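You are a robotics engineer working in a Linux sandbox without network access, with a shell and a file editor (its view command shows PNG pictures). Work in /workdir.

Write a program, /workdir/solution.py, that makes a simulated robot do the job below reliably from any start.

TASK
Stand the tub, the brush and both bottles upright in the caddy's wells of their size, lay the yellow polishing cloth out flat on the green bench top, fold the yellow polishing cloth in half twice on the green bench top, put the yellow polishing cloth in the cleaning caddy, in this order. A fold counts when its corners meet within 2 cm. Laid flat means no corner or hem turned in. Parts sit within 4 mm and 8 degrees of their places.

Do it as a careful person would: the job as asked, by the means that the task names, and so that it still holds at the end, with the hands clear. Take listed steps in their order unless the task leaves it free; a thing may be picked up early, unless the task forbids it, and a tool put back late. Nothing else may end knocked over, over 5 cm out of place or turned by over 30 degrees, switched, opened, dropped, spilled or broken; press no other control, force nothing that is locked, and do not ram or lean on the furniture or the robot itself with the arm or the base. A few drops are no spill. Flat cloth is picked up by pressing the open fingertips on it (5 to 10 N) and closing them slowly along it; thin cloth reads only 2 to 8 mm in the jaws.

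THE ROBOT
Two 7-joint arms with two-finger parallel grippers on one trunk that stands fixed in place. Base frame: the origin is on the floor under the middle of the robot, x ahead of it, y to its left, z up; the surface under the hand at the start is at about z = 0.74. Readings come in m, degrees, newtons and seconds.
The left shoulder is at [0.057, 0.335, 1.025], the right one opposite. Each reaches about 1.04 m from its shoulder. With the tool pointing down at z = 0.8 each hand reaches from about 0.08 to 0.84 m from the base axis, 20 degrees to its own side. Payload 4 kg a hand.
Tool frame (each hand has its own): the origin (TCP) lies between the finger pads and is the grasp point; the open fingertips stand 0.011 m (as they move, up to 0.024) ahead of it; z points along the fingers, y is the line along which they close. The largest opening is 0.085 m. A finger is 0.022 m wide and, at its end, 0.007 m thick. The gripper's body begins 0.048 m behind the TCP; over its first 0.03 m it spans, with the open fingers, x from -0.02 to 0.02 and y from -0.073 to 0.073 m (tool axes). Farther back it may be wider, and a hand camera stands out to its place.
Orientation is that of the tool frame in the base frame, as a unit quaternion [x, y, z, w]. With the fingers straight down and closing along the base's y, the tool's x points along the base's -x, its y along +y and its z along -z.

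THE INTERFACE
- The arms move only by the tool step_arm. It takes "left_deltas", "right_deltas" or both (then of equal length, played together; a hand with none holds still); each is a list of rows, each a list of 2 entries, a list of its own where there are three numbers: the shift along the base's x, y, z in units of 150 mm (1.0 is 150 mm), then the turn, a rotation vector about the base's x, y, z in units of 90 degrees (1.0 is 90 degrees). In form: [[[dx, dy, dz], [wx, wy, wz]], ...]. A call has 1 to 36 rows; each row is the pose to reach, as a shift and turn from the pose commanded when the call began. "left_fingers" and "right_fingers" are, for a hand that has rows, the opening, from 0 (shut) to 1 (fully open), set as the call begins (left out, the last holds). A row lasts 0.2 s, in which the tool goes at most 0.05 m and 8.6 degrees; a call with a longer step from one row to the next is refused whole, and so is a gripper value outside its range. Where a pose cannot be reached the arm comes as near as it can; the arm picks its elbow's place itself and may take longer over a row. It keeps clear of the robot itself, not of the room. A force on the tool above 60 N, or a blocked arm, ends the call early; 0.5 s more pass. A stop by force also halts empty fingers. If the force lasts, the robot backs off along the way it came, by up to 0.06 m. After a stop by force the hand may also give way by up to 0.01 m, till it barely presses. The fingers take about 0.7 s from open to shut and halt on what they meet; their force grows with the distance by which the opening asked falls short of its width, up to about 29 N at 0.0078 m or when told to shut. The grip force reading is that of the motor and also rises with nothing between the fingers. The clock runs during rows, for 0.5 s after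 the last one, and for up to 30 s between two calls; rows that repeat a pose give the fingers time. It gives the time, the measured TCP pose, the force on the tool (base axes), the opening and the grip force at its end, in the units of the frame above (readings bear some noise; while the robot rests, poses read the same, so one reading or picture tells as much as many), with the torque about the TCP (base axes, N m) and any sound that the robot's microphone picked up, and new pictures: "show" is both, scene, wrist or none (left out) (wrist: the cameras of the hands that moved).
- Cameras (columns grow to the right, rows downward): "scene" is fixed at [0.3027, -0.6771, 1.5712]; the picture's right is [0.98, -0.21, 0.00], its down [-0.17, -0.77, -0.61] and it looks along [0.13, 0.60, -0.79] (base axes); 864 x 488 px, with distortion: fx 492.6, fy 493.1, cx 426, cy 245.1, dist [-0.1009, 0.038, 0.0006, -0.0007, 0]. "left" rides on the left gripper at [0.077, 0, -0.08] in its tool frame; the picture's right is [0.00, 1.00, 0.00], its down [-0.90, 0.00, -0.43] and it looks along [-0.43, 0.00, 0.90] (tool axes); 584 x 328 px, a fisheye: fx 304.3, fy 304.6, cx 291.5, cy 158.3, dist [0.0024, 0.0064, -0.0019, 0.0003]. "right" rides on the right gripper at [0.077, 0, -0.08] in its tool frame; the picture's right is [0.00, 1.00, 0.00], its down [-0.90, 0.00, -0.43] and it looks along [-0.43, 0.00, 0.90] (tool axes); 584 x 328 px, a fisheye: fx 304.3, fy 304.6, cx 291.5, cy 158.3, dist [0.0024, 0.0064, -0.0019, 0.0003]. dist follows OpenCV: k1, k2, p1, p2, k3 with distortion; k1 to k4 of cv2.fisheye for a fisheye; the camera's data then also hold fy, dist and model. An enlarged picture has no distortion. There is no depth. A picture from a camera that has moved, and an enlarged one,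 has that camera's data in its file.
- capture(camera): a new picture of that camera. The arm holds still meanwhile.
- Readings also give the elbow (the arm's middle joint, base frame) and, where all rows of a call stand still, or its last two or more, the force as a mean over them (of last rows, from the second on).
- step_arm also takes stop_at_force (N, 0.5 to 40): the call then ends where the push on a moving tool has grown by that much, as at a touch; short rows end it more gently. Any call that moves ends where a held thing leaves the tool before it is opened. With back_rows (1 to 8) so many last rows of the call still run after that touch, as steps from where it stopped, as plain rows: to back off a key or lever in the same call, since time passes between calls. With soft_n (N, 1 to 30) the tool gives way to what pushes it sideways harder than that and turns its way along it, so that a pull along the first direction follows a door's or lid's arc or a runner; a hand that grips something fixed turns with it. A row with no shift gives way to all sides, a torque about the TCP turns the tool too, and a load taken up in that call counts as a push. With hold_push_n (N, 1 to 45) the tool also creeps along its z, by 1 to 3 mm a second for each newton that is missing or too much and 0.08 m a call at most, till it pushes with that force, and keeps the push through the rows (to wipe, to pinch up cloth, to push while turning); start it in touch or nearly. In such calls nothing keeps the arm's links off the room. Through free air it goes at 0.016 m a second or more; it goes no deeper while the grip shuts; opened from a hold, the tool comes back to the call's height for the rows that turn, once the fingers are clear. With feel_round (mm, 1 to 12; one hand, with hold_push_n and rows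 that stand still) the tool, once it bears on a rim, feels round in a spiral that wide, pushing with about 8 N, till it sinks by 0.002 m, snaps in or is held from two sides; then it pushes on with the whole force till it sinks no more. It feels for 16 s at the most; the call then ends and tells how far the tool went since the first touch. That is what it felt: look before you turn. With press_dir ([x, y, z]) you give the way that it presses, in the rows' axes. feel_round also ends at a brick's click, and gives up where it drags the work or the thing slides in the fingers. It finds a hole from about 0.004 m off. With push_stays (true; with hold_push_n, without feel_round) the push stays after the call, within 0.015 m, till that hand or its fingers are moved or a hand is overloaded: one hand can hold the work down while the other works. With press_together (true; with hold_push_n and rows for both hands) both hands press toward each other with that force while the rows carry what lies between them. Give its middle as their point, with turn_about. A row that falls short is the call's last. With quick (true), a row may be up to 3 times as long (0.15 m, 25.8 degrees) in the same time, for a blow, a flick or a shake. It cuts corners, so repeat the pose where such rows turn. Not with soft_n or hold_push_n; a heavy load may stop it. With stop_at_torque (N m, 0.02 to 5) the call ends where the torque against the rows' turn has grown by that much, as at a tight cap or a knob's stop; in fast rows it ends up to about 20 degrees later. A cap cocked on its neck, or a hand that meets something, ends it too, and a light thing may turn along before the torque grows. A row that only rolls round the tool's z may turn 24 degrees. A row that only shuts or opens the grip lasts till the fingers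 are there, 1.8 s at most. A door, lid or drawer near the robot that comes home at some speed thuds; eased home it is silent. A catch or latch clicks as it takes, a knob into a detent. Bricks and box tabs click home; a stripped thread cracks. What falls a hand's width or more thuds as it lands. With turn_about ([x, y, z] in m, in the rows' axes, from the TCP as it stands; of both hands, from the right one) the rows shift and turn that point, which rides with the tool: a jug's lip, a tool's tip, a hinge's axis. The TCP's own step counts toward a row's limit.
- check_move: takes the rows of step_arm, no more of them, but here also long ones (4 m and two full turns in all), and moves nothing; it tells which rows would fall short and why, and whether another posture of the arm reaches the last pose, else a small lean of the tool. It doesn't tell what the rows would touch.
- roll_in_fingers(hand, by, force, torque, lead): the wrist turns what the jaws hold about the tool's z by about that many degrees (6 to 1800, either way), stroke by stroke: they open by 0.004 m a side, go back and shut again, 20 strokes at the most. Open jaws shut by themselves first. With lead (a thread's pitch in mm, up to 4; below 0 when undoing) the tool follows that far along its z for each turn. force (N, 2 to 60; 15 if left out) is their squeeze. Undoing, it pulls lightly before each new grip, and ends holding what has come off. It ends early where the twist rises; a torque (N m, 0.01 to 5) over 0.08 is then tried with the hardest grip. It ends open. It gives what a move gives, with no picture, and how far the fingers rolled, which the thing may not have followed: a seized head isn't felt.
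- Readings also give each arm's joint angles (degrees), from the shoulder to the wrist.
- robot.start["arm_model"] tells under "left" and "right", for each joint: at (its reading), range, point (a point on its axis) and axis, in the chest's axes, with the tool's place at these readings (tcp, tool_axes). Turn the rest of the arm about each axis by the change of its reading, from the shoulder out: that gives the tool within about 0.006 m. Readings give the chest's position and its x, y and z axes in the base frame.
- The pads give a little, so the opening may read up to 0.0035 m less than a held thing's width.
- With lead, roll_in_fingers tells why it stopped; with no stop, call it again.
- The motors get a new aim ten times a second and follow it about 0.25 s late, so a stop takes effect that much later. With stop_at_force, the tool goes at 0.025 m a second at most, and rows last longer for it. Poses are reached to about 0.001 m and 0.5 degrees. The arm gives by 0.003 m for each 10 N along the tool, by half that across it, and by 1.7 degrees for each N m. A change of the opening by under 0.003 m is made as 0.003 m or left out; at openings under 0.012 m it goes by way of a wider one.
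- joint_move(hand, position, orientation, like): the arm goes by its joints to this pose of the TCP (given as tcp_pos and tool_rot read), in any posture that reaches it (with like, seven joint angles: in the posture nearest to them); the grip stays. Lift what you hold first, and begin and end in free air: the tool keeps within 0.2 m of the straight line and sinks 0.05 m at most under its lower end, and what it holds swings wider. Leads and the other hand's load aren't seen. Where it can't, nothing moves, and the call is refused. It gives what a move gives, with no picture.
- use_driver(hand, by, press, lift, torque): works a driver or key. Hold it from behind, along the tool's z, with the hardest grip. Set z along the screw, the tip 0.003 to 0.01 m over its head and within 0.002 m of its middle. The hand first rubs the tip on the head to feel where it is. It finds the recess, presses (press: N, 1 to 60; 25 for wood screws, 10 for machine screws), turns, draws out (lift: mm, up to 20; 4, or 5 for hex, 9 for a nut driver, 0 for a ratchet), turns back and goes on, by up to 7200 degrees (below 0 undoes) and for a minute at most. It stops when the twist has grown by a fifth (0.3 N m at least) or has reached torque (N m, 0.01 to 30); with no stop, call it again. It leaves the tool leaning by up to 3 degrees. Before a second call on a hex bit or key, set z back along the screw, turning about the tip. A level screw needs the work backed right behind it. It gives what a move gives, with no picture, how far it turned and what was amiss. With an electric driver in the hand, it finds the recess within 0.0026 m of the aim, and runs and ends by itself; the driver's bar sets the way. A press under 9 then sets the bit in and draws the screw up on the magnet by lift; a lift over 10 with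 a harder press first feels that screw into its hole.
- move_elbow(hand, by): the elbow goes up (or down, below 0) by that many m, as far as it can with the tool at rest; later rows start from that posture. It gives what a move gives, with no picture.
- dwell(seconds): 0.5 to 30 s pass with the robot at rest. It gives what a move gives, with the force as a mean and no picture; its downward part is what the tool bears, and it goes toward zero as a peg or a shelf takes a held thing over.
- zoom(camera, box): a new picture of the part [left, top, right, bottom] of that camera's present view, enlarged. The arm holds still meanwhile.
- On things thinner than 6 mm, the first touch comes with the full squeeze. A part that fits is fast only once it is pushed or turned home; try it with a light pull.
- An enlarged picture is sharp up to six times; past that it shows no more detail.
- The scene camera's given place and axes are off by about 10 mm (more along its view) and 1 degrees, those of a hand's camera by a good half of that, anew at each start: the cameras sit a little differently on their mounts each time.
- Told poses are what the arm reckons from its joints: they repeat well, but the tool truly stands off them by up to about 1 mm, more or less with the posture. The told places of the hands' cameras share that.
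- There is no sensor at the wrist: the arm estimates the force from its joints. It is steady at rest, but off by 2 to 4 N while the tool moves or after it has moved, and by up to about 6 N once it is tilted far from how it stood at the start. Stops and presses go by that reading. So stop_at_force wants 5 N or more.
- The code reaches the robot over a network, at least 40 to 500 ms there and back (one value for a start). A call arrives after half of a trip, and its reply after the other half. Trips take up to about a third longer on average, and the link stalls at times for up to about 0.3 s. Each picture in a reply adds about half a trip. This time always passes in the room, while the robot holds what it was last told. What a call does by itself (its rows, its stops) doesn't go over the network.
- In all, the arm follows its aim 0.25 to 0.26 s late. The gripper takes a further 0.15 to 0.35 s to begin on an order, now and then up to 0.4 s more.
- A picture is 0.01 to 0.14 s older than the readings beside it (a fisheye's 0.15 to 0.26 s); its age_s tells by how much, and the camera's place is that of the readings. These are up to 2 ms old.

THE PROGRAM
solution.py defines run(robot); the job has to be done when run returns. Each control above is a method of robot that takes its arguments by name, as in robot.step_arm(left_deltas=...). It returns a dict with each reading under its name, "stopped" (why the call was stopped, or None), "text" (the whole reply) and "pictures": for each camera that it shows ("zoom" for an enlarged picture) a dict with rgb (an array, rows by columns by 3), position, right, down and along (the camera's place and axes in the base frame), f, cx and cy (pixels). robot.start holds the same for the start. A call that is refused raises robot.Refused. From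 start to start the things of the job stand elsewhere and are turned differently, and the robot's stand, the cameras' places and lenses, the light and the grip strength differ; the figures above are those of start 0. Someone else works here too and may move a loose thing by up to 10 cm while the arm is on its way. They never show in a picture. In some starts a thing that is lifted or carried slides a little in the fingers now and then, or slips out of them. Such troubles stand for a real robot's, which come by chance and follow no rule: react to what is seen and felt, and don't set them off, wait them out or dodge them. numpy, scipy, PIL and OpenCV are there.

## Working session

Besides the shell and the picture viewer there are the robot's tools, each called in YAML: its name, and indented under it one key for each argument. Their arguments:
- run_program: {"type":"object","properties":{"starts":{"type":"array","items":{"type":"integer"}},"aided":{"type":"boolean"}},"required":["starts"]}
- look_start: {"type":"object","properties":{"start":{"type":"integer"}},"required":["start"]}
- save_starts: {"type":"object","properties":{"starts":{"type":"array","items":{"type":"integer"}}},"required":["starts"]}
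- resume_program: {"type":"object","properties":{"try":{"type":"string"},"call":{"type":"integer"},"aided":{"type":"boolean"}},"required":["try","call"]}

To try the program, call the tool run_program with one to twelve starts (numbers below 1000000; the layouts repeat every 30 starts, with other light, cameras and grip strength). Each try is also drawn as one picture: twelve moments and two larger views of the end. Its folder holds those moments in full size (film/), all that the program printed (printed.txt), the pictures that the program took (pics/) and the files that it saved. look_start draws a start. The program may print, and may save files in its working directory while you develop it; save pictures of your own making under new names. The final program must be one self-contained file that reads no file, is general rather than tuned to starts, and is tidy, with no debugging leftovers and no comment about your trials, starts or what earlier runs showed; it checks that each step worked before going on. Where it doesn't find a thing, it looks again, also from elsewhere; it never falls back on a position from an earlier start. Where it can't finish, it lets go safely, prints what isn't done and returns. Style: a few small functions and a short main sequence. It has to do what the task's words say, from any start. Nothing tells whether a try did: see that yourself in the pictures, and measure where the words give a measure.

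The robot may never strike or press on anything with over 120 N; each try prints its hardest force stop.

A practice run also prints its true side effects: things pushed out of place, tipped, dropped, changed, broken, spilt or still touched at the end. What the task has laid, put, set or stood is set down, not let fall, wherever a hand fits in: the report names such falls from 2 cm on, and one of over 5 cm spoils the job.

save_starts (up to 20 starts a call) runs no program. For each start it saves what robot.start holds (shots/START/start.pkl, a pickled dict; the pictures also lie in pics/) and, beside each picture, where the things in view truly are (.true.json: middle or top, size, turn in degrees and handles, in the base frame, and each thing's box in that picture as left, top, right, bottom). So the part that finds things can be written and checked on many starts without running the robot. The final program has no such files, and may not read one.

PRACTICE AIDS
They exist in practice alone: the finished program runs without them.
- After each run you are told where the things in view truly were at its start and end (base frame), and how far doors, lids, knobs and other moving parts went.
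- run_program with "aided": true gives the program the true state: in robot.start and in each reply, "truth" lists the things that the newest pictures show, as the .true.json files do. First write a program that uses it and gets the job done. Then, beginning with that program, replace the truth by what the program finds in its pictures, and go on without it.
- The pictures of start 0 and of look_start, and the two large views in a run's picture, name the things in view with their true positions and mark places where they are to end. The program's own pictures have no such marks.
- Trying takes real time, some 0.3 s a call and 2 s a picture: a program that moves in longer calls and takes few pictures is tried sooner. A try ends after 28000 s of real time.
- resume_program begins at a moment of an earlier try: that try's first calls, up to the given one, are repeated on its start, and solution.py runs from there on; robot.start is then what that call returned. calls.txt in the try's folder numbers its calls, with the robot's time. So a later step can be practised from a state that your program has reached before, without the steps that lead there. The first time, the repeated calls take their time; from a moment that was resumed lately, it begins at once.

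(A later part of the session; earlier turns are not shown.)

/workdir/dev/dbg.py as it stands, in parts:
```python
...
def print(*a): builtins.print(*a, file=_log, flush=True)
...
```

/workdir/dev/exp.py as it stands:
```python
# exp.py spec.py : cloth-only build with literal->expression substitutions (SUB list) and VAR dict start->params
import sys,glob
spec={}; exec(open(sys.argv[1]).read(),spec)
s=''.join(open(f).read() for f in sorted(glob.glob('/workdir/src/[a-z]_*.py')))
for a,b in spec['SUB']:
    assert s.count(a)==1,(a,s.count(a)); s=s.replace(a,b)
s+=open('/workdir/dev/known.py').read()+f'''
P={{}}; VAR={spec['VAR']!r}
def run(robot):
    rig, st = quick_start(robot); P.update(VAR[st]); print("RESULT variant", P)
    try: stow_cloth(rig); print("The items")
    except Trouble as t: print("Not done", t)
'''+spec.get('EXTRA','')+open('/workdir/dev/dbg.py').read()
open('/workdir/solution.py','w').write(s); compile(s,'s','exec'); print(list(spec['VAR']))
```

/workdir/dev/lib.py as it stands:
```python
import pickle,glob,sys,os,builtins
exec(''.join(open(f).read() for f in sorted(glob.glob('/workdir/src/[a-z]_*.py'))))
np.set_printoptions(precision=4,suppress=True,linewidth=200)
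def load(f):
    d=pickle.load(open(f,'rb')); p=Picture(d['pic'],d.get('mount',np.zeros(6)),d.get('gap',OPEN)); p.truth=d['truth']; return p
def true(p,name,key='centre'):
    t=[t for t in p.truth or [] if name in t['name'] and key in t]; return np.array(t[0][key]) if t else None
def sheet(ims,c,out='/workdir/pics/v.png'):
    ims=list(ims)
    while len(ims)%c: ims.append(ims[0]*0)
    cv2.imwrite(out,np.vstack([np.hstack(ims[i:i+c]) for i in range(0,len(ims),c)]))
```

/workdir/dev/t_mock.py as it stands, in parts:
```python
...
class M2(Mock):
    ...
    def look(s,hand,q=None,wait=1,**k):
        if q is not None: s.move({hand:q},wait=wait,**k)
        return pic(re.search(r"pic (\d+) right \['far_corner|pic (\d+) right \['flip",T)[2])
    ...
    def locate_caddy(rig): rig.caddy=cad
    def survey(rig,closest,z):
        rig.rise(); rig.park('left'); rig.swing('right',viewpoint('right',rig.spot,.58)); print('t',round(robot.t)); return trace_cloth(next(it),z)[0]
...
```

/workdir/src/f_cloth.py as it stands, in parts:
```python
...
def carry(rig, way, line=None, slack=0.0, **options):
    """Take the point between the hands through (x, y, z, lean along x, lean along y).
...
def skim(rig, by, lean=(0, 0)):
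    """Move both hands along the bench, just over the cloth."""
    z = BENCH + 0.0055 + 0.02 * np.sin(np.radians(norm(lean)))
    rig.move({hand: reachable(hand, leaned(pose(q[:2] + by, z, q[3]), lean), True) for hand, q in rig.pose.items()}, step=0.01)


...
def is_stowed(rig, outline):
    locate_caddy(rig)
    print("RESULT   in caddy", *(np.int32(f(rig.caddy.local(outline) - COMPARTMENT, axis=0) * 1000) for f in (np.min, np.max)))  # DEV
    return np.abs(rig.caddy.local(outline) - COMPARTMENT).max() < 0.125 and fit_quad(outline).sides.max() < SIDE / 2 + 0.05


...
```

```bash
cd /workdir && cat > dev/x55.py <<'EOF'
SUB=[("range(24)","range(14)"),
("    skim(rig, -0.004 * toward, lean * toward)","    skim(rig, (P['sk'] if lean else -0.004) * toward, lean * toward)"),
("    carry(rig, way[2:], step=0.015)\n","    rig.look('right')\n    carry(rig, way[2:], step=0.015)\n"),
("        if last == 5 and smooth and is_stowed(rig, outline):","        if last == P['rej']:\n            smooth = False; P['rej'] = -1; print('RESULT forced')\n        elif last == 5:")]
S=[4,24,18,10,6,8,3,14,17,5,11,23]
VAR={s:dict(sk=[-.004,.002][k%2],rej={11:4,23:4}.get(s,-1)) for k,s in enumerate(S)}
EOF
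sed -i 's/def survey(rig,closest,z):/def is_smooth(*a): return True\n    def survey(rig,closest,z):/' dev/t_mock.py; python3 dev/t_mock.py 2>&1 | tail -5; python3 dev/exp.py dev/x55.py
```

```text
t 121
RESULT after 5 0 [167 132 161 150] [2 5 9 3] 
RESULT   in caddy [-36 -87] [109  89]
RESULT   pinched [0.003]
RESULT   pinched [0.003]
[4, 24, 18, 10, 6, 8, 3, 14, 17, 5, 11, 23]
```

run_program:
  starts: [4,24,18,10,6,8,3,14,17,5,11,23]
  aided: true

```text
start 4: the program ran to its end; ended at 266 s after 99 calls; force stops 0; side effects: none; picture: runs/055_start4/film.png
truly, at the start (base frame, m): cleaning caddy middle [0.44, 0.063, 0.754], turned -92.0 degrees; green swab tub middle [0.258, 0.167, 0.78], turned -92.0 degrees; blue screen spray middle [0.252, 0.037, 0.792], turned -92.0 degrees; red keyboard brush middle [0.255, 0.099, 0.78], turned -92.0 degrees; orange dropper bottle middle [0.25, -0.021, 0.779], turned -92.0 degrees; yellow polishing cloth middle [0.395, -0.337, 0.759], its own corners [[0.462, -0.36, 0.741], [0.472, -0.266, 0.741], [0.305, -0.354, 0.741], [0.391, -0.463, 0.741]], 25% lying open; green bench top top [0.53, -0.355, 0.74], turned -90.0 degrees; cleaning caddy top [0.441, 0.097, 0.744], turned -92.0 degrees; bottle tray middle [0.254, 0.079, 0.744], turned -92.0 degrees
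truly, at the end (base frame, m): cleaning caddy middle [0.44, 0.063, 0.754], turned -92.0 degrees; green swab tub middle [0.258, 0.167, 0.78], turned -92.0 degrees; blue screen spray middle [0.252, 0.037, 0.792], turned -92.0 degrees; red keyboard brush middle [0.255, 0.099, 0.78], turned -92.0 degrees; orange dropper bottle middle [0.25, -0.021, 0.779], turned -92.0 degrees; yellow polishing cloth middle [0.473, 0.11, 0.751], its own corners [[0.543, 0.039, 0.76], [0.539, 0.036, 0.768], [0.539, 0.036, 0.772], [0.543, 0.041, 0.758]], 24% lying open; green bench top top [0.53, -0.355, 0.74], turned -90.0 degrees; cleaning caddy top [0.441, 0.097, 0.744], turned -92.0 degrees; bottle tray middle [0.254, 0.079, 0.744], turned -92.0 degrees

start 24: the program ran to its end; ended at 386 s after 148 calls; force stops 0; side effects: none; picture: runs/055_start24/film.png
truly, at the start (base frame, m): cleaning caddy middle [0.54, 0.059, 0.754], turned -89.0 degrees; green swab tub middle [0.352, 0.177, 0.78], turned -89.0 degrees; blue screen spray middle [0.354, 0.047, 0.792], turned -89.0 degrees; red keyboard brush middle [0.353, 0.109, 0.78], turned -89.0 degrees; orange dropper bottle middle [0.355, -0.011, 0.779], turned -89.0 degrees; yellow polishing cloth middle [0.495, -0.337, 0.759], its own corners [[0.562, -0.36, 0.741], [0.572, -0.266, 0.741], [0.405, -0.354, 0.741], [0.491, -0.463, 0.741]], 25% lying open; green bench top top [0.63, -0.355, 0.74], turned -90.0 degrees; cleaning caddy top [0.54, 0.093, 0.744], turned -89.0 degrees; bottle tray middle [0.353, 0.089, 0.744], turned -89.0 degrees
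truly, at the end (base frame, m): cleaning caddy middle [0.54, 0.059, 0.754], turned -89.0 degrees; green swab tub middle [0.352, 0.177, 0.78], turned -89.0 degrees; blue screen spray middle [0.354, 0.047, 0.792], turned -89.0 degrees; red keyboard brush middle [0.353, 0.109, 0.78], turned -89.0 degrees; orange dropper bottle middle [0.355, -0.011, 0.779], turned -89.0 degrees; yellow polishing cloth middle [0.532, -0.324, 0.745], its own corners [[0.431, -0.145, 0.741], [0.715, -0.252, 0.747], [0.632, -0.461, 0.771], [0.351, -0.429, 0.741]], 83% lying open; green bench top top [0.63, -0.355, 0.74], turned -90.0 degrees; cleaning caddy top [0.54, 0.093, 0.744], turned -89.0 degrees

start 18: the program ran to its end; ended at 253 s after 96 calls; force stops 0; side effects: none; picture: runs/055_start18/film.png
truly, at the start (base frame, m): cleaning caddy middle [0.495, 0.184, 0.754], turned -93.0 degrees; green swab tub middle [0.319, 0.274, 0.78], turned -95.0 degrees; blue screen spray middle [0.308, 0.144, 0.792], turned -95.0 degrees; red keyboard brush middle [0.313, 0.206, 0.78], turned -95.0 degrees; orange dropper bottle middle [0.303, 0.086, 0.779], turned -95.0 degrees; yellow polishing cloth middle [0.445, -0.237, 0.759], its own corners [[0.512, -0.26, 0.741], [0.522, -0.166, 0.741], [0.355, -0.254, 0.741], [0.441, -0.363, 0.741]], 25% lying open; green bench top top [0.58, -0.255, 0.74], turned -90.0 degrees; cleaning caddy top [0.496, 0.218, 0.744], turned -93.0 degrees; bottle tray middle [0.312, 0.186, 0.744], turned -95.0 degrees
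truly, at the end (base frame, m): cleaning caddy middle [0.495, 0.184, 0.754], turned -93.0 degrees; green swab tub middle [0.319, 0.274, 0.78], turned -95.0 degrees; blue screen spray middle [0.308, 0.144, 0.792], turned -95.0 degrees; red keyboard brush middle [0.313, 0.206, 0.78], turned -95.0 degrees; orange dropper bottle middle [0.303, 0.086, 0.779], turned -95.0 degrees; yellow polishing cloth middle [0.535, 0.233, 0.751], its own corners [[0.595, 0.161, 0.773], [0.587, 0.166, 0.777], [0.593, 0.156, 0.766], [0.597, 0.166, 0.768]], 24% lying open; green bench top top [0.58, -0.255, 0.74], turned -90.0 degrees; cleaning caddy top [0.496, 0.218, 0.744], turned -93.0 degrees; bottle tray middle [0.312, 0.186, 0.744], turned -95.0 degrees

start 10: the program ran to its end; ended at 244 s after 99 calls; force stops 0; side effects: none; picture: runs/055_start10/film.png
truly, at the start (base frame, m): cleaning caddy middle [0.437, 0.266, 0.754], turned -90.0 degrees; green swab tub middle [0.263, 0.325, 0.78], turned -89.0 degrees; blue screen spray middle [0.265, 0.195, 0.792], turned -89.0 degrees; red keyboard brush middle [0.264, 0.257, 0.78], turned -89.0 degrees; orange dropper bottle middle [0.266, 0.137, 0.779], turned -89.0 degrees; yellow polishing cloth middle [0.395, -0.187, 0.759], its own corners [[0.462, -0.21, 0.741], [0.472, -0.116, 0.741], [0.305, -0.204, 0.741], [0.391, -0.313, 0.741]], 25% lying open; green bench top top [0.53, -0.205, 0.74], turned -90.0 degrees; cleaning caddy top [0.437, 0.3, 0.744], turned -90.0 degrees; bottle tray middle [0.264, 0.237, 0.744], turned -89.0 degrees
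truly, at the end (base frame, m): cleaning caddy middle [0.437, 0.266, 0.754], turned -90.0 degrees; green swab tub middle [0.263, 0.325, 0.78], turned -89.0 degrees; blue screen spray middle [0.265, 0.195, 0.792], turned -89.0 degrees; red keyboard brush middle [0.264, 0.257, 0.78], turned -89.0 degrees; orange dropper bottle middle [0.266, 0.137, 0.779], turned -89.0 degrees; yellow polishing cloth middle [0.481, 0.313, 0.752], its own corners [[0.539, 0.242, 0.776], [0.54, 0.247, 0.783], [0.534, 0.236, 0.77], [0.541, 0.243, 0.773]], 23% lying open; green bench top top [0.53, -0.205, 0.74], turned -90.0 degrees; cleaning caddy top [0.437, 0.3, 0.744], turned -90.0 degrees; bottle tray middle [0.264, 0.237, 0.744], turned -89.0 degrees

start 6: the program ran to its end; ended at 255 s after 96 calls; force stops 0; side effects: none; picture: runs/055_start6/film.png
truly, at the start (base frame, m): cleaning caddy middle [0.549, 0.18, 0.754], turned -90.0 degrees; green swab tub middle [0.351, 0.28, 0.78], turned -88.0 degrees; blue screen spray middle [0.355, 0.15, 0.792], turned -88.0 degrees; red keyboard brush middle [0.353, 0.212, 0.78], turned -88.0 degrees; orange dropper bottle middle [0.357, 0.092, 0.779], turned -88.0 degrees; yellow polishing cloth middle [0.495, -0.237, 0.759], its own corners [[0.562, -0.26, 0.741], [0.572, -0.166, 0.741], [0.405, -0.254, 0.741], [0.491, -0.363, 0.741]], 25% lying open; green bench top top [0.63, -0.255, 0.74], turned -90.0 degrees; cleaning caddy top [0.549, 0.214, 0.744], turned -90.0 degrees; bottle tray middle [0.354, 0.192, 0.744], turned -88.0 degrees
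truly, at the end (base frame, m): cleaning caddy middle [0.549, 0.18, 0.754], turned -90.0 degrees; green swab tub middle [0.351, 0.28, 0.78], turned -88.0 degrees; blue screen spray middle [0.355, 0.15, 0.792], turned -88.0 degrees; red keyboard brush middle [0.353, 0.212, 0.78], turned -88.0 degrees; orange dropper bottle middle [0.357, 0.092, 0.779], turned -88.0 degrees; yellow polishing cloth middle [0.594, 0.226, 0.754], its own corners [[0.652, 0.147, 0.773], [0.645, 0.153, 0.777], [0.646, 0.151, 0.767], [0.652, 0.16, 0.771]], 21% lying open; green bench top top [0.63, -0.255, 0.74], turned -90.0 degrees; cleaning caddy top [0.549, 0.214, 0.744], turned -90.0 degrees; bottle tray middle [0.354, 0.192, 0.744], turned -88.0 degrees

start 8: the program ran to its end; ended at 302 s after 113 calls; force stops 0; side effects: none; picture: runs/055_start8/film.png
truly, at the start (base frame, m): cleaning caddy middle [0.6, 0.162, 0.754], turned -90.0 degrees; green swab tub middle [0.403, 0.246, 0.78], turned -90.0 degrees; blue screen spray middle [0.404, 0.116, 0.792], turned -90.0 degrees; red keyboard brush middle [0.404, 0.178, 0.78], turned -90.0 degrees; orange dropper bottle middle [0.405, 0.058, 0.779], turned -90.0 degrees; yellow polishing cloth middle [0.545, -0.237, 0.759], its own corners [[0.612, -0.26, 0.741], [0.622, -0.166, 0.741], [0.455, -0.254, 0.741], [0.541, -0.363, 0.741]], 25% lying open; green bench top top [0.68, -0.255, 0.74], turned -90.0 degrees; cleaning caddy top [0.6, 0.196, 0.744], turned -90.0 degrees; bottle tray middle [0.404, 0.158, 0.744], turned -90.0 degrees
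truly, at the end (base frame, m): cleaning caddy middle [0.6, 0.162, 0.754], turned -90.0 degrees; green swab tub middle [0.403, 0.246, 0.78], turned -90.0 degrees; blue screen spray middle [0.404, 0.116, 0.792], turned -90.0 degrees; red keyboard brush middle [0.404, 0.178, 0.78], turned -90.0 degrees; orange dropper bottle middle [0.405, 0.058, 0.779], turned -90.0 degrees; yellow polishing cloth middle [0.644, 0.204, 0.752], its own corners [[0.702, 0.127, 0.773], [0.699, 0.136, 0.779], [0.692, 0.129, 0.766], [0.704, 0.132, 0.772]], 22% lying open; green bench top top [0.68, -0.255, 0.74], turned -90.0 degrees; cleaning caddy top [0.6, 0.196, 0.744], turned -90.0 degrees; bottle tray middle [0.404, 0.158, 0.744], turned -90.0 degrees

start 3: the program ran to its end; ended at 252 s after 96 calls; force stops 0; side effects: none; picture: runs/055_start3/film.png
truly, at the start (base frame, m): cleaning caddy middle [0.553, 0.17, 0.754], turned -91.0 degrees; green swab tub middle [0.357, 0.254, 0.78], turned -90.0 degrees; blue screen spray middle [0.357, 0.124, 0.792], turned -90.0 degrees; red keyboard brush middle [0.357, 0.186, 0.78], turned -90.0 degrees; orange dropper bottle middle [0.358, 0.066, 0.779], turned -90.0 degrees; yellow polishing cloth middle [0.495, -0.237, 0.759], its own corners [[0.562, -0.26, 0.741], [0.572, -0.166, 0.741], [0.405, -0.254, 0.741], [0.491, -0.363, 0.741]], 25% lying open; green bench top top [0.63, -0.255, 0.74], turned -90.0 degrees; cleaning caddy top [0.554, 0.204, 0.744], turned -91.0 degrees; bottle tray middle [0.357, 0.166, 0.744], turned -90.0 degrees
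truly, at the end (base frame, m): cleaning caddy middle [0.553, 0.17, 0.754], turned -91.0 degrees; green swab tub middle [0.357, 0.254, 0.78], turned -90.0 degrees; blue screen spray middle [0.357, 0.124, 0.792], turned -90.0 degrees; red keyboard brush middle [0.357, 0.186, 0.78], turned -90.0 degrees; orange dropper bottle middle [0.358, 0.066, 0.779], turned -90.0 degrees; yellow polishing cloth middle [0.595, 0.214, 0.751], its own corners [[0.654, 0.139, 0.775], [0.651, 0.146, 0.78], [0.651, 0.138, 0.764], [0.656, 0.144, 0.773]], 24% lying open; green bench top top [0.63, -0.255, 0.74], turned -90.0 degrees; cleaning caddy top [0.554, 0.204, 0.744], turned -91.0 degrees; bottle tray middle [0.357, 0.166, 0.744], turned -90.0 degrees

start 14: the program ran to its end; ended at 306 s after 105 calls; force stops 0; side effects: none; picture: runs/055_start14/film.png
truly, at the start (base frame, m): cleaning caddy middle [0.444, 0.074, 0.754], turned -91.0 degrees; green swab tub middle [0.265, 0.16, 0.78], turned -96.0 degrees; blue screen spray middle [0.251, 0.03, 0.792], turned -96.0 degrees; red keyboard brush middle [0.257, 0.092, 0.78], turned -96.0 degrees; orange dropper bottle middle [0.244, -0.027, 0.779], turned -96.0 degrees; yellow polishing cloth middle [0.395, -0.337, 0.759], its own corners [[0.462, -0.36, 0.741], [0.472, -0.266, 0.741], [0.305, -0.354, 0.741], [0.391, -0.463, 0.741]], 25% lying open; green bench top top [0.53, -0.355, 0.74], turned -90.0 degrees; cleaning caddy top [0.445, 0.108, 0.744], turned -91.0 degrees; bottle tray middle [0.255, 0.072, 0.744], turned -96.0 degrees
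truly, at the end (base frame, m): cleaning caddy middle [0.444, 0.074, 0.754], turned -91.0 degrees; green swab tub middle [0.265, 0.16, 0.78], turned -96.0 degrees; blue screen spray middle [0.251, 0.03, 0.792], turned -96.0 degrees; red keyboard brush middle [0.257, 0.092, 0.78], turned -96.0 degrees; orange dropper bottle middle [0.244, -0.027, 0.779], turned -96.0 degrees; yellow polishing cloth middle [0.486, 0.115, 0.751], its own corners [[0.546, 0.033, 0.768], [0.541, 0.044, 0.776], [0.536, 0.045, 0.771], [0.547, 0.038, 0.764]], 24% lying open; green bench top top [0.53, -0.355, 0.74], turned -90.0 degrees; cleaning caddy top [0.445, 0.108, 0.744], turned -91.0 degrees; bottle tray middle [0.255, 0.072, 0.744], turned -96.0 degrees

start 17: the program ran to its end; ended at 617 s after 216 calls; force stops 0; side effects: none; picture: runs/055_start17/film.png
truly, at the start (base frame, m): cleaning caddy middle [0.543, 0.221, 0.754], turned -87.0 degrees; green swab tub middle [0.362, 0.31, 0.78], turned -94.0 degrees; blue screen spray middle [0.353, 0.18, 0.792], turned -94.0 degrees; red keyboard brush middle [0.357, 0.242, 0.78], turned -94.0 degrees; orange dropper bottle middle [0.349, 0.122, 0.779], turned -94.0 degrees; yellow polishing cloth middle [0.495, -0.187, 0.759], its own corners [[0.562, -0.21, 0.741], [0.572, -0.116, 0.741], [0.405, -0.204, 0.741], [0.491, -0.313, 0.741]], 25% lying open; green bench top top [0.63, -0.205, 0.74], turned -90.0 degrees; cleaning caddy top [0.542, 0.255, 0.744], turned -87.0 degrees; bottle tray middle [0.356, 0.222, 0.744], turned -94.0 degrees
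truly, at the end (base frame, m): cleaning caddy middle [0.543, 0.221, 0.754], turned -87.0 degrees; green swab tub middle [0.362, 0.31, 0.78], turned -94.0 degrees; blue screen spray middle [0.353, 0.18, 0.792], turned -94.0 degrees; red keyboard brush middle [0.357, 0.242, 0.78], turned -94.0 degrees; orange dropper bottle middle [0.349, 0.122, 0.779], turned -94.0 degrees; yellow polishing cloth middle [0.462, -0.13, 0.744], its own corners [[0.609, -0.292, 0.752], [0.595, 0.014, 0.753], [0.339, 0.008, 0.752], [0.331, -0.266, 0.756]], 87% lying open; green bench top top [0.63, -0.205, 0.74], turned -90.0 degrees; cleaning caddy top [0.542, 0.255, 0.744], turned -87.0 degrees; bottle tray middle [0.356, 0.222, 0.744], turned -94.0 degrees

start 5: the program ran to its end; ended at 263 s after 96 calls; force stops 0; side effects: none; picture: runs/055_start5/film.png
truly, at the start (base frame, m): cleaning caddy middle [0.555, 0.17, 0.754], turned -90.0 degrees; green swab tub middle [0.361, 0.256, 0.78], turned -90.0 degrees; blue screen spray middle [0.361, 0.126, 0.792], turned -90.0 degrees; red keyboard brush middle [0.361, 0.188, 0.78], turned -90.0 degrees; orange dropper bottle middle [0.36, 0.068, 0.779], turned -90.0 degrees; yellow polishing cloth middle [0.495, -0.237, 0.759], its own corners [[0.562, -0.26, 0.741], [0.572, -0.166, 0.741], [0.405, -0.254, 0.741], [0.491, -0.363, 0.741]], 25% lying open; green bench top top [0.63, -0.255, 0.74], turned -90.0 degrees; cleaning caddy top [0.555, 0.204, 0.744], turned -90.0 degrees; bottle tray middle [0.361, 0.168, 0.744], turned -90.0 degrees
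truly, at the end (base frame, m): cleaning caddy middle [0.555, 0.17, 0.754], turned -90.0 degrees; green swab tub middle [0.361, 0.256, 0.78], turned -90.0 degrees; blue screen spray middle [0.361, 0.126, 0.792], turned -90.0 degrees; red keyboard brush middle [0.361, 0.188, 0.78], turned -90.0 degrees; orange dropper bottle middle [0.36, 0.068, 0.779], turned -90.0 degrees; yellow polishing cloth middle [0.596, 0.217, 0.752], its own corners [[0.654, 0.137, 0.769], [0.657, 0.143, 0.78], [0.65, 0.138, 0.766], [0.658, 0.141, 0.764]], 23% lying open; green bench top top [0.63, -0.255, 0.74], turned -90.0 degrees; cleaning caddy top [0.555, 0.204, 0.744], turned -90.0 degrees; bottle tray middle [0.361, 0.168, 0.744], turned -90.0 degrees

start 11: the program ran to its end; ended at 492 s after 199 calls; force stops 0; side effects: none; picture: runs/055_start11/film.png
truly, at the start (base frame, m): cleaning caddy middle [0.555, 0.22, 0.754], turned -90.0 degrees; green swab tub middle [0.363, 0.331, 0.78], turned -90.0 degrees; blue screen spray middle [0.362, 0.201, 0.792], turned -90.0 degrees; red keyboard brush middle [0.363, 0.263, 0.78], turned -90.0 degrees; orange dropper bottle middle [0.362, 0.143, 0.779], turned -90.0 degrees; yellow polishing cloth middle [0.495, -0.187, 0.759], its own corners [[0.562, -0.21, 0.741], [0.572, -0.116, 0.741], [0.405, -0.204, 0.741], [0.491, -0.313, 0.741]], 25% lying open; green bench top top [0.63, -0.205, 0.74], turned -90.0 degrees; cleaning caddy top [0.555, 0.254, 0.744], turned -90.0 degrees; bottle tray middle [0.362, 0.243, 0.744], turned -90.0 degrees
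truly, at the end (base frame, m): cleaning caddy middle [0.555, 0.22, 0.754], turned -90.0 degrees; green swab tub middle [0.363, 0.331, 0.78], turned -90.0 degrees; blue screen spray middle [0.362, 0.201, 0.792], turned -90.0 degrees; red keyboard brush middle [0.363, 0.263, 0.78], turned -90.0 degrees; orange dropper bottle middle [0.362, 0.143, 0.779], turned -90.0 degrees; yellow polishing cloth middle [0.595, 0.267, 0.752], its own corners [[0.645, 0.189, 0.768], [0.656, 0.197, 0.78], [0.661, 0.192, 0.772], [0.661, 0.197, 0.772]], 23% lying open; green bench top top [0.63, -0.205, 0.74], turned -90.0 degrees; cleaning caddy top [0.555, 0.254, 0.744], turned -90.0 degrees; bottle tray middle [0.362, 0.243, 0.744], turned -90.0 degrees

start 23: the program ran to its end; ended at 521 s after 208 calls; force stops 0; side effects: none; picture: runs/055_start23/film.png
truly, at the start (base frame, m): cleaning caddy middle [0.505, 0.27, 0.754], turned -90.0 degrees; green swab tub middle [0.331, 0.367, 0.78], turned -91.0 degrees; blue screen spray middle [0.329, 0.237, 0.792], turned -91.0 degrees; red keyboard brush middle [0.33, 0.299, 0.78], turned -91.0 degrees; orange dropper bottle middle [0.327, 0.179, 0.779], turned -91.0 degrees; yellow polishing cloth middle [0.445, -0.137, 0.759], its own corners [[0.512, -0.16, 0.741], [0.522, -0.066, 0.741], [0.355, -0.154, 0.741], [0.441, -0.263, 0.741]], 25% lying open; green bench top top [0.58, -0.155, 0.74], turned -90.0 degrees; cleaning caddy top [0.505, 0.304, 0.744], turned -90.0 degrees; bottle tray middle [0.33, 0.279, 0.744], turned -91.0 degrees
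truly, at the end (base frame, m): cleaning caddy middle [0.505, 0.27, 0.754], turned -90.0 degrees; green swab tub middle [0.331, 0.367, 0.78], turned -91.0 degrees; blue screen spray middle [0.329, 0.237, 0.792], turned -91.0 degrees; red keyboard brush middle [0.33, 0.299, 0.78], turned -91.0 degrees; orange dropper bottle middle [0.327, 0.179, 0.779], turned -91.0 degrees; yellow polishing cloth middle [0.54, 0.308, 0.752], its own corners [[0.608, 0.229, 0.757], [0.591, 0.239, 0.759], [0.607, 0.234, 0.761], [0.604, 0.217, 0.753]], 24% lying open; green bench top top [0.58, -0.155, 0.74], turned -90.0 degrees; cleaning caddy top [0.505, 0.304, 0.744], turned -90.0 degrees; bottle tray middle [0.33, 0.279, 0.744], turned -91.0 degrees
```

```bash
cd /workdir && ls runs | tail -15 && grep -E "RESULT|Trying" runs/055_start24/printed.txt runs/055_start24/log.txt 2>/dev/null | cut -c1-260 | head -80
```

```text
054_start4
054_start6
054_start7
055_start10
055_start11
055_start14
055_start17
055_start18
055_start23
055_start24
055_start3
055_start4
055_start5
055_start6
055_start8
runs/055_start24/log.txt:RESULT variant {'sk': 0.002, 'rej': -1}
runs/055_start24/log.txt:RESULT   relief 76
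runs/055_start24/log.txt:RESULT after 0 2 [165 224 221  50] [23 32 22 19] TRUE open 0.25 top 0.803 edges [125, 94, 188, 138] diag [157, 213] z [0, 0, 0, 0]
runs/055_start24/log.txt:RESULT   aim [[2, 0], [-38, 23]]
runs/055_start24/log.txt:RESULT   pinched [0.002, 0.0028]
runs/055_start24/log.txt:RESULT   relief 10
runs/055_start24/log.txt:RESULT after 1 4 [296 307 313 311] [ 5  5  7 12] TRUE open 0.96 top 0.755 edges [312, 313, 308, 286] diag [440, 421] z [2, 0, 12, 0]
runs/055_start24/log.txt:RESULT   pinched [0.0024, 0.0024]
runs/055_start24/log.txt:RESULT   relief 8
runs/055_start24/log.txt:RESULT after 2 5 [314 309 310 314] [2 5 7 5] TRUE open 0.99 top 0.755 edges [310, 313, 308, 309] diag [439, 437] z [1, 0, 14, 0]
runs/055_start24/log.txt:RESULT   pinched [0.0024, 0.0024]
runs/055_start24/log.txt:RESULT   relief 8
runs/055_start24/log.txt:RESULT after 3 6 [157 310 155 319] [1 1 6 6] TRUE open 0.51 top 0.756 edges [5, 316, 3, 316] diag [319, 313] z [3, 0, 0, 3]
runs/055_start24/log.txt:RESULT   aim [[3, 6]]
runs/055_start24/log.txt:RESULT   pinched [0.0036, 0.0032]
runs/055_start24/log.txt:RESULT   aim [[-15, -10]]
runs/055_start24/log.txt:RESULT   relief 13
runs/055_start24/log.txt:RESULT after 4 10 [155 159 159 171] [8 3 7 3] TRUE open 0.28 top 0.764 edges [17, 23, 30, 30] diag [23, 24] z [0, 12, 22, 0]
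runs/055_start24/log.txt:RESULT   pinched [0.0028]
runs/055_start24/log.txt:RESULT   relief 28
runs/055_start24/log.txt:RESULT after 0 12 [ 91 264 120 264] [20 19  8 17] TRUE open 0.3 top 0.793 edges [129, 92, 162, 125] diag [239, 40] z [0, 19, 4, 9]
runs/055_start24/log.txt:RESULT   aim [[0, -2]]
runs/055_start24/log.txt:RESULT   pinched [0.002, 0.0028]
runs/055_start24/log.txt:RESULT   relief 29
runs/055_start24/log.txt:RESULT after 1 14 [303 170 135 245] [17 23 31 37] TRUE open 0.44 top 0.78 edges [178, 24, 289, 207] diag [309, 167] z [0, 12, 0, 1]
runs/055_start24/log.txt:RESULT   aim [[4, 0], [28, -18]]
runs/055_start24/log.txt:RESULT   pinched [0.0024, 0.0024]
runs/055_start24/log.txt:RESULT   relief 44
runs/055_start24/log.txt:RESULT after 1 16 [174 229 188 285] [16 15 16 23] TRUE open 0.48 top 0.775 edges [119, 201, 157, 260] diag [294, 238] z [0, 14, 2, 0]
runs/055_start24/log.txt:RESULT   aim [[4, 21], [1, -2], [22, -21], [21, 46]]
runs/055_start24/log.txt:RESULT   pinched [0.0024, 0.0024]
```

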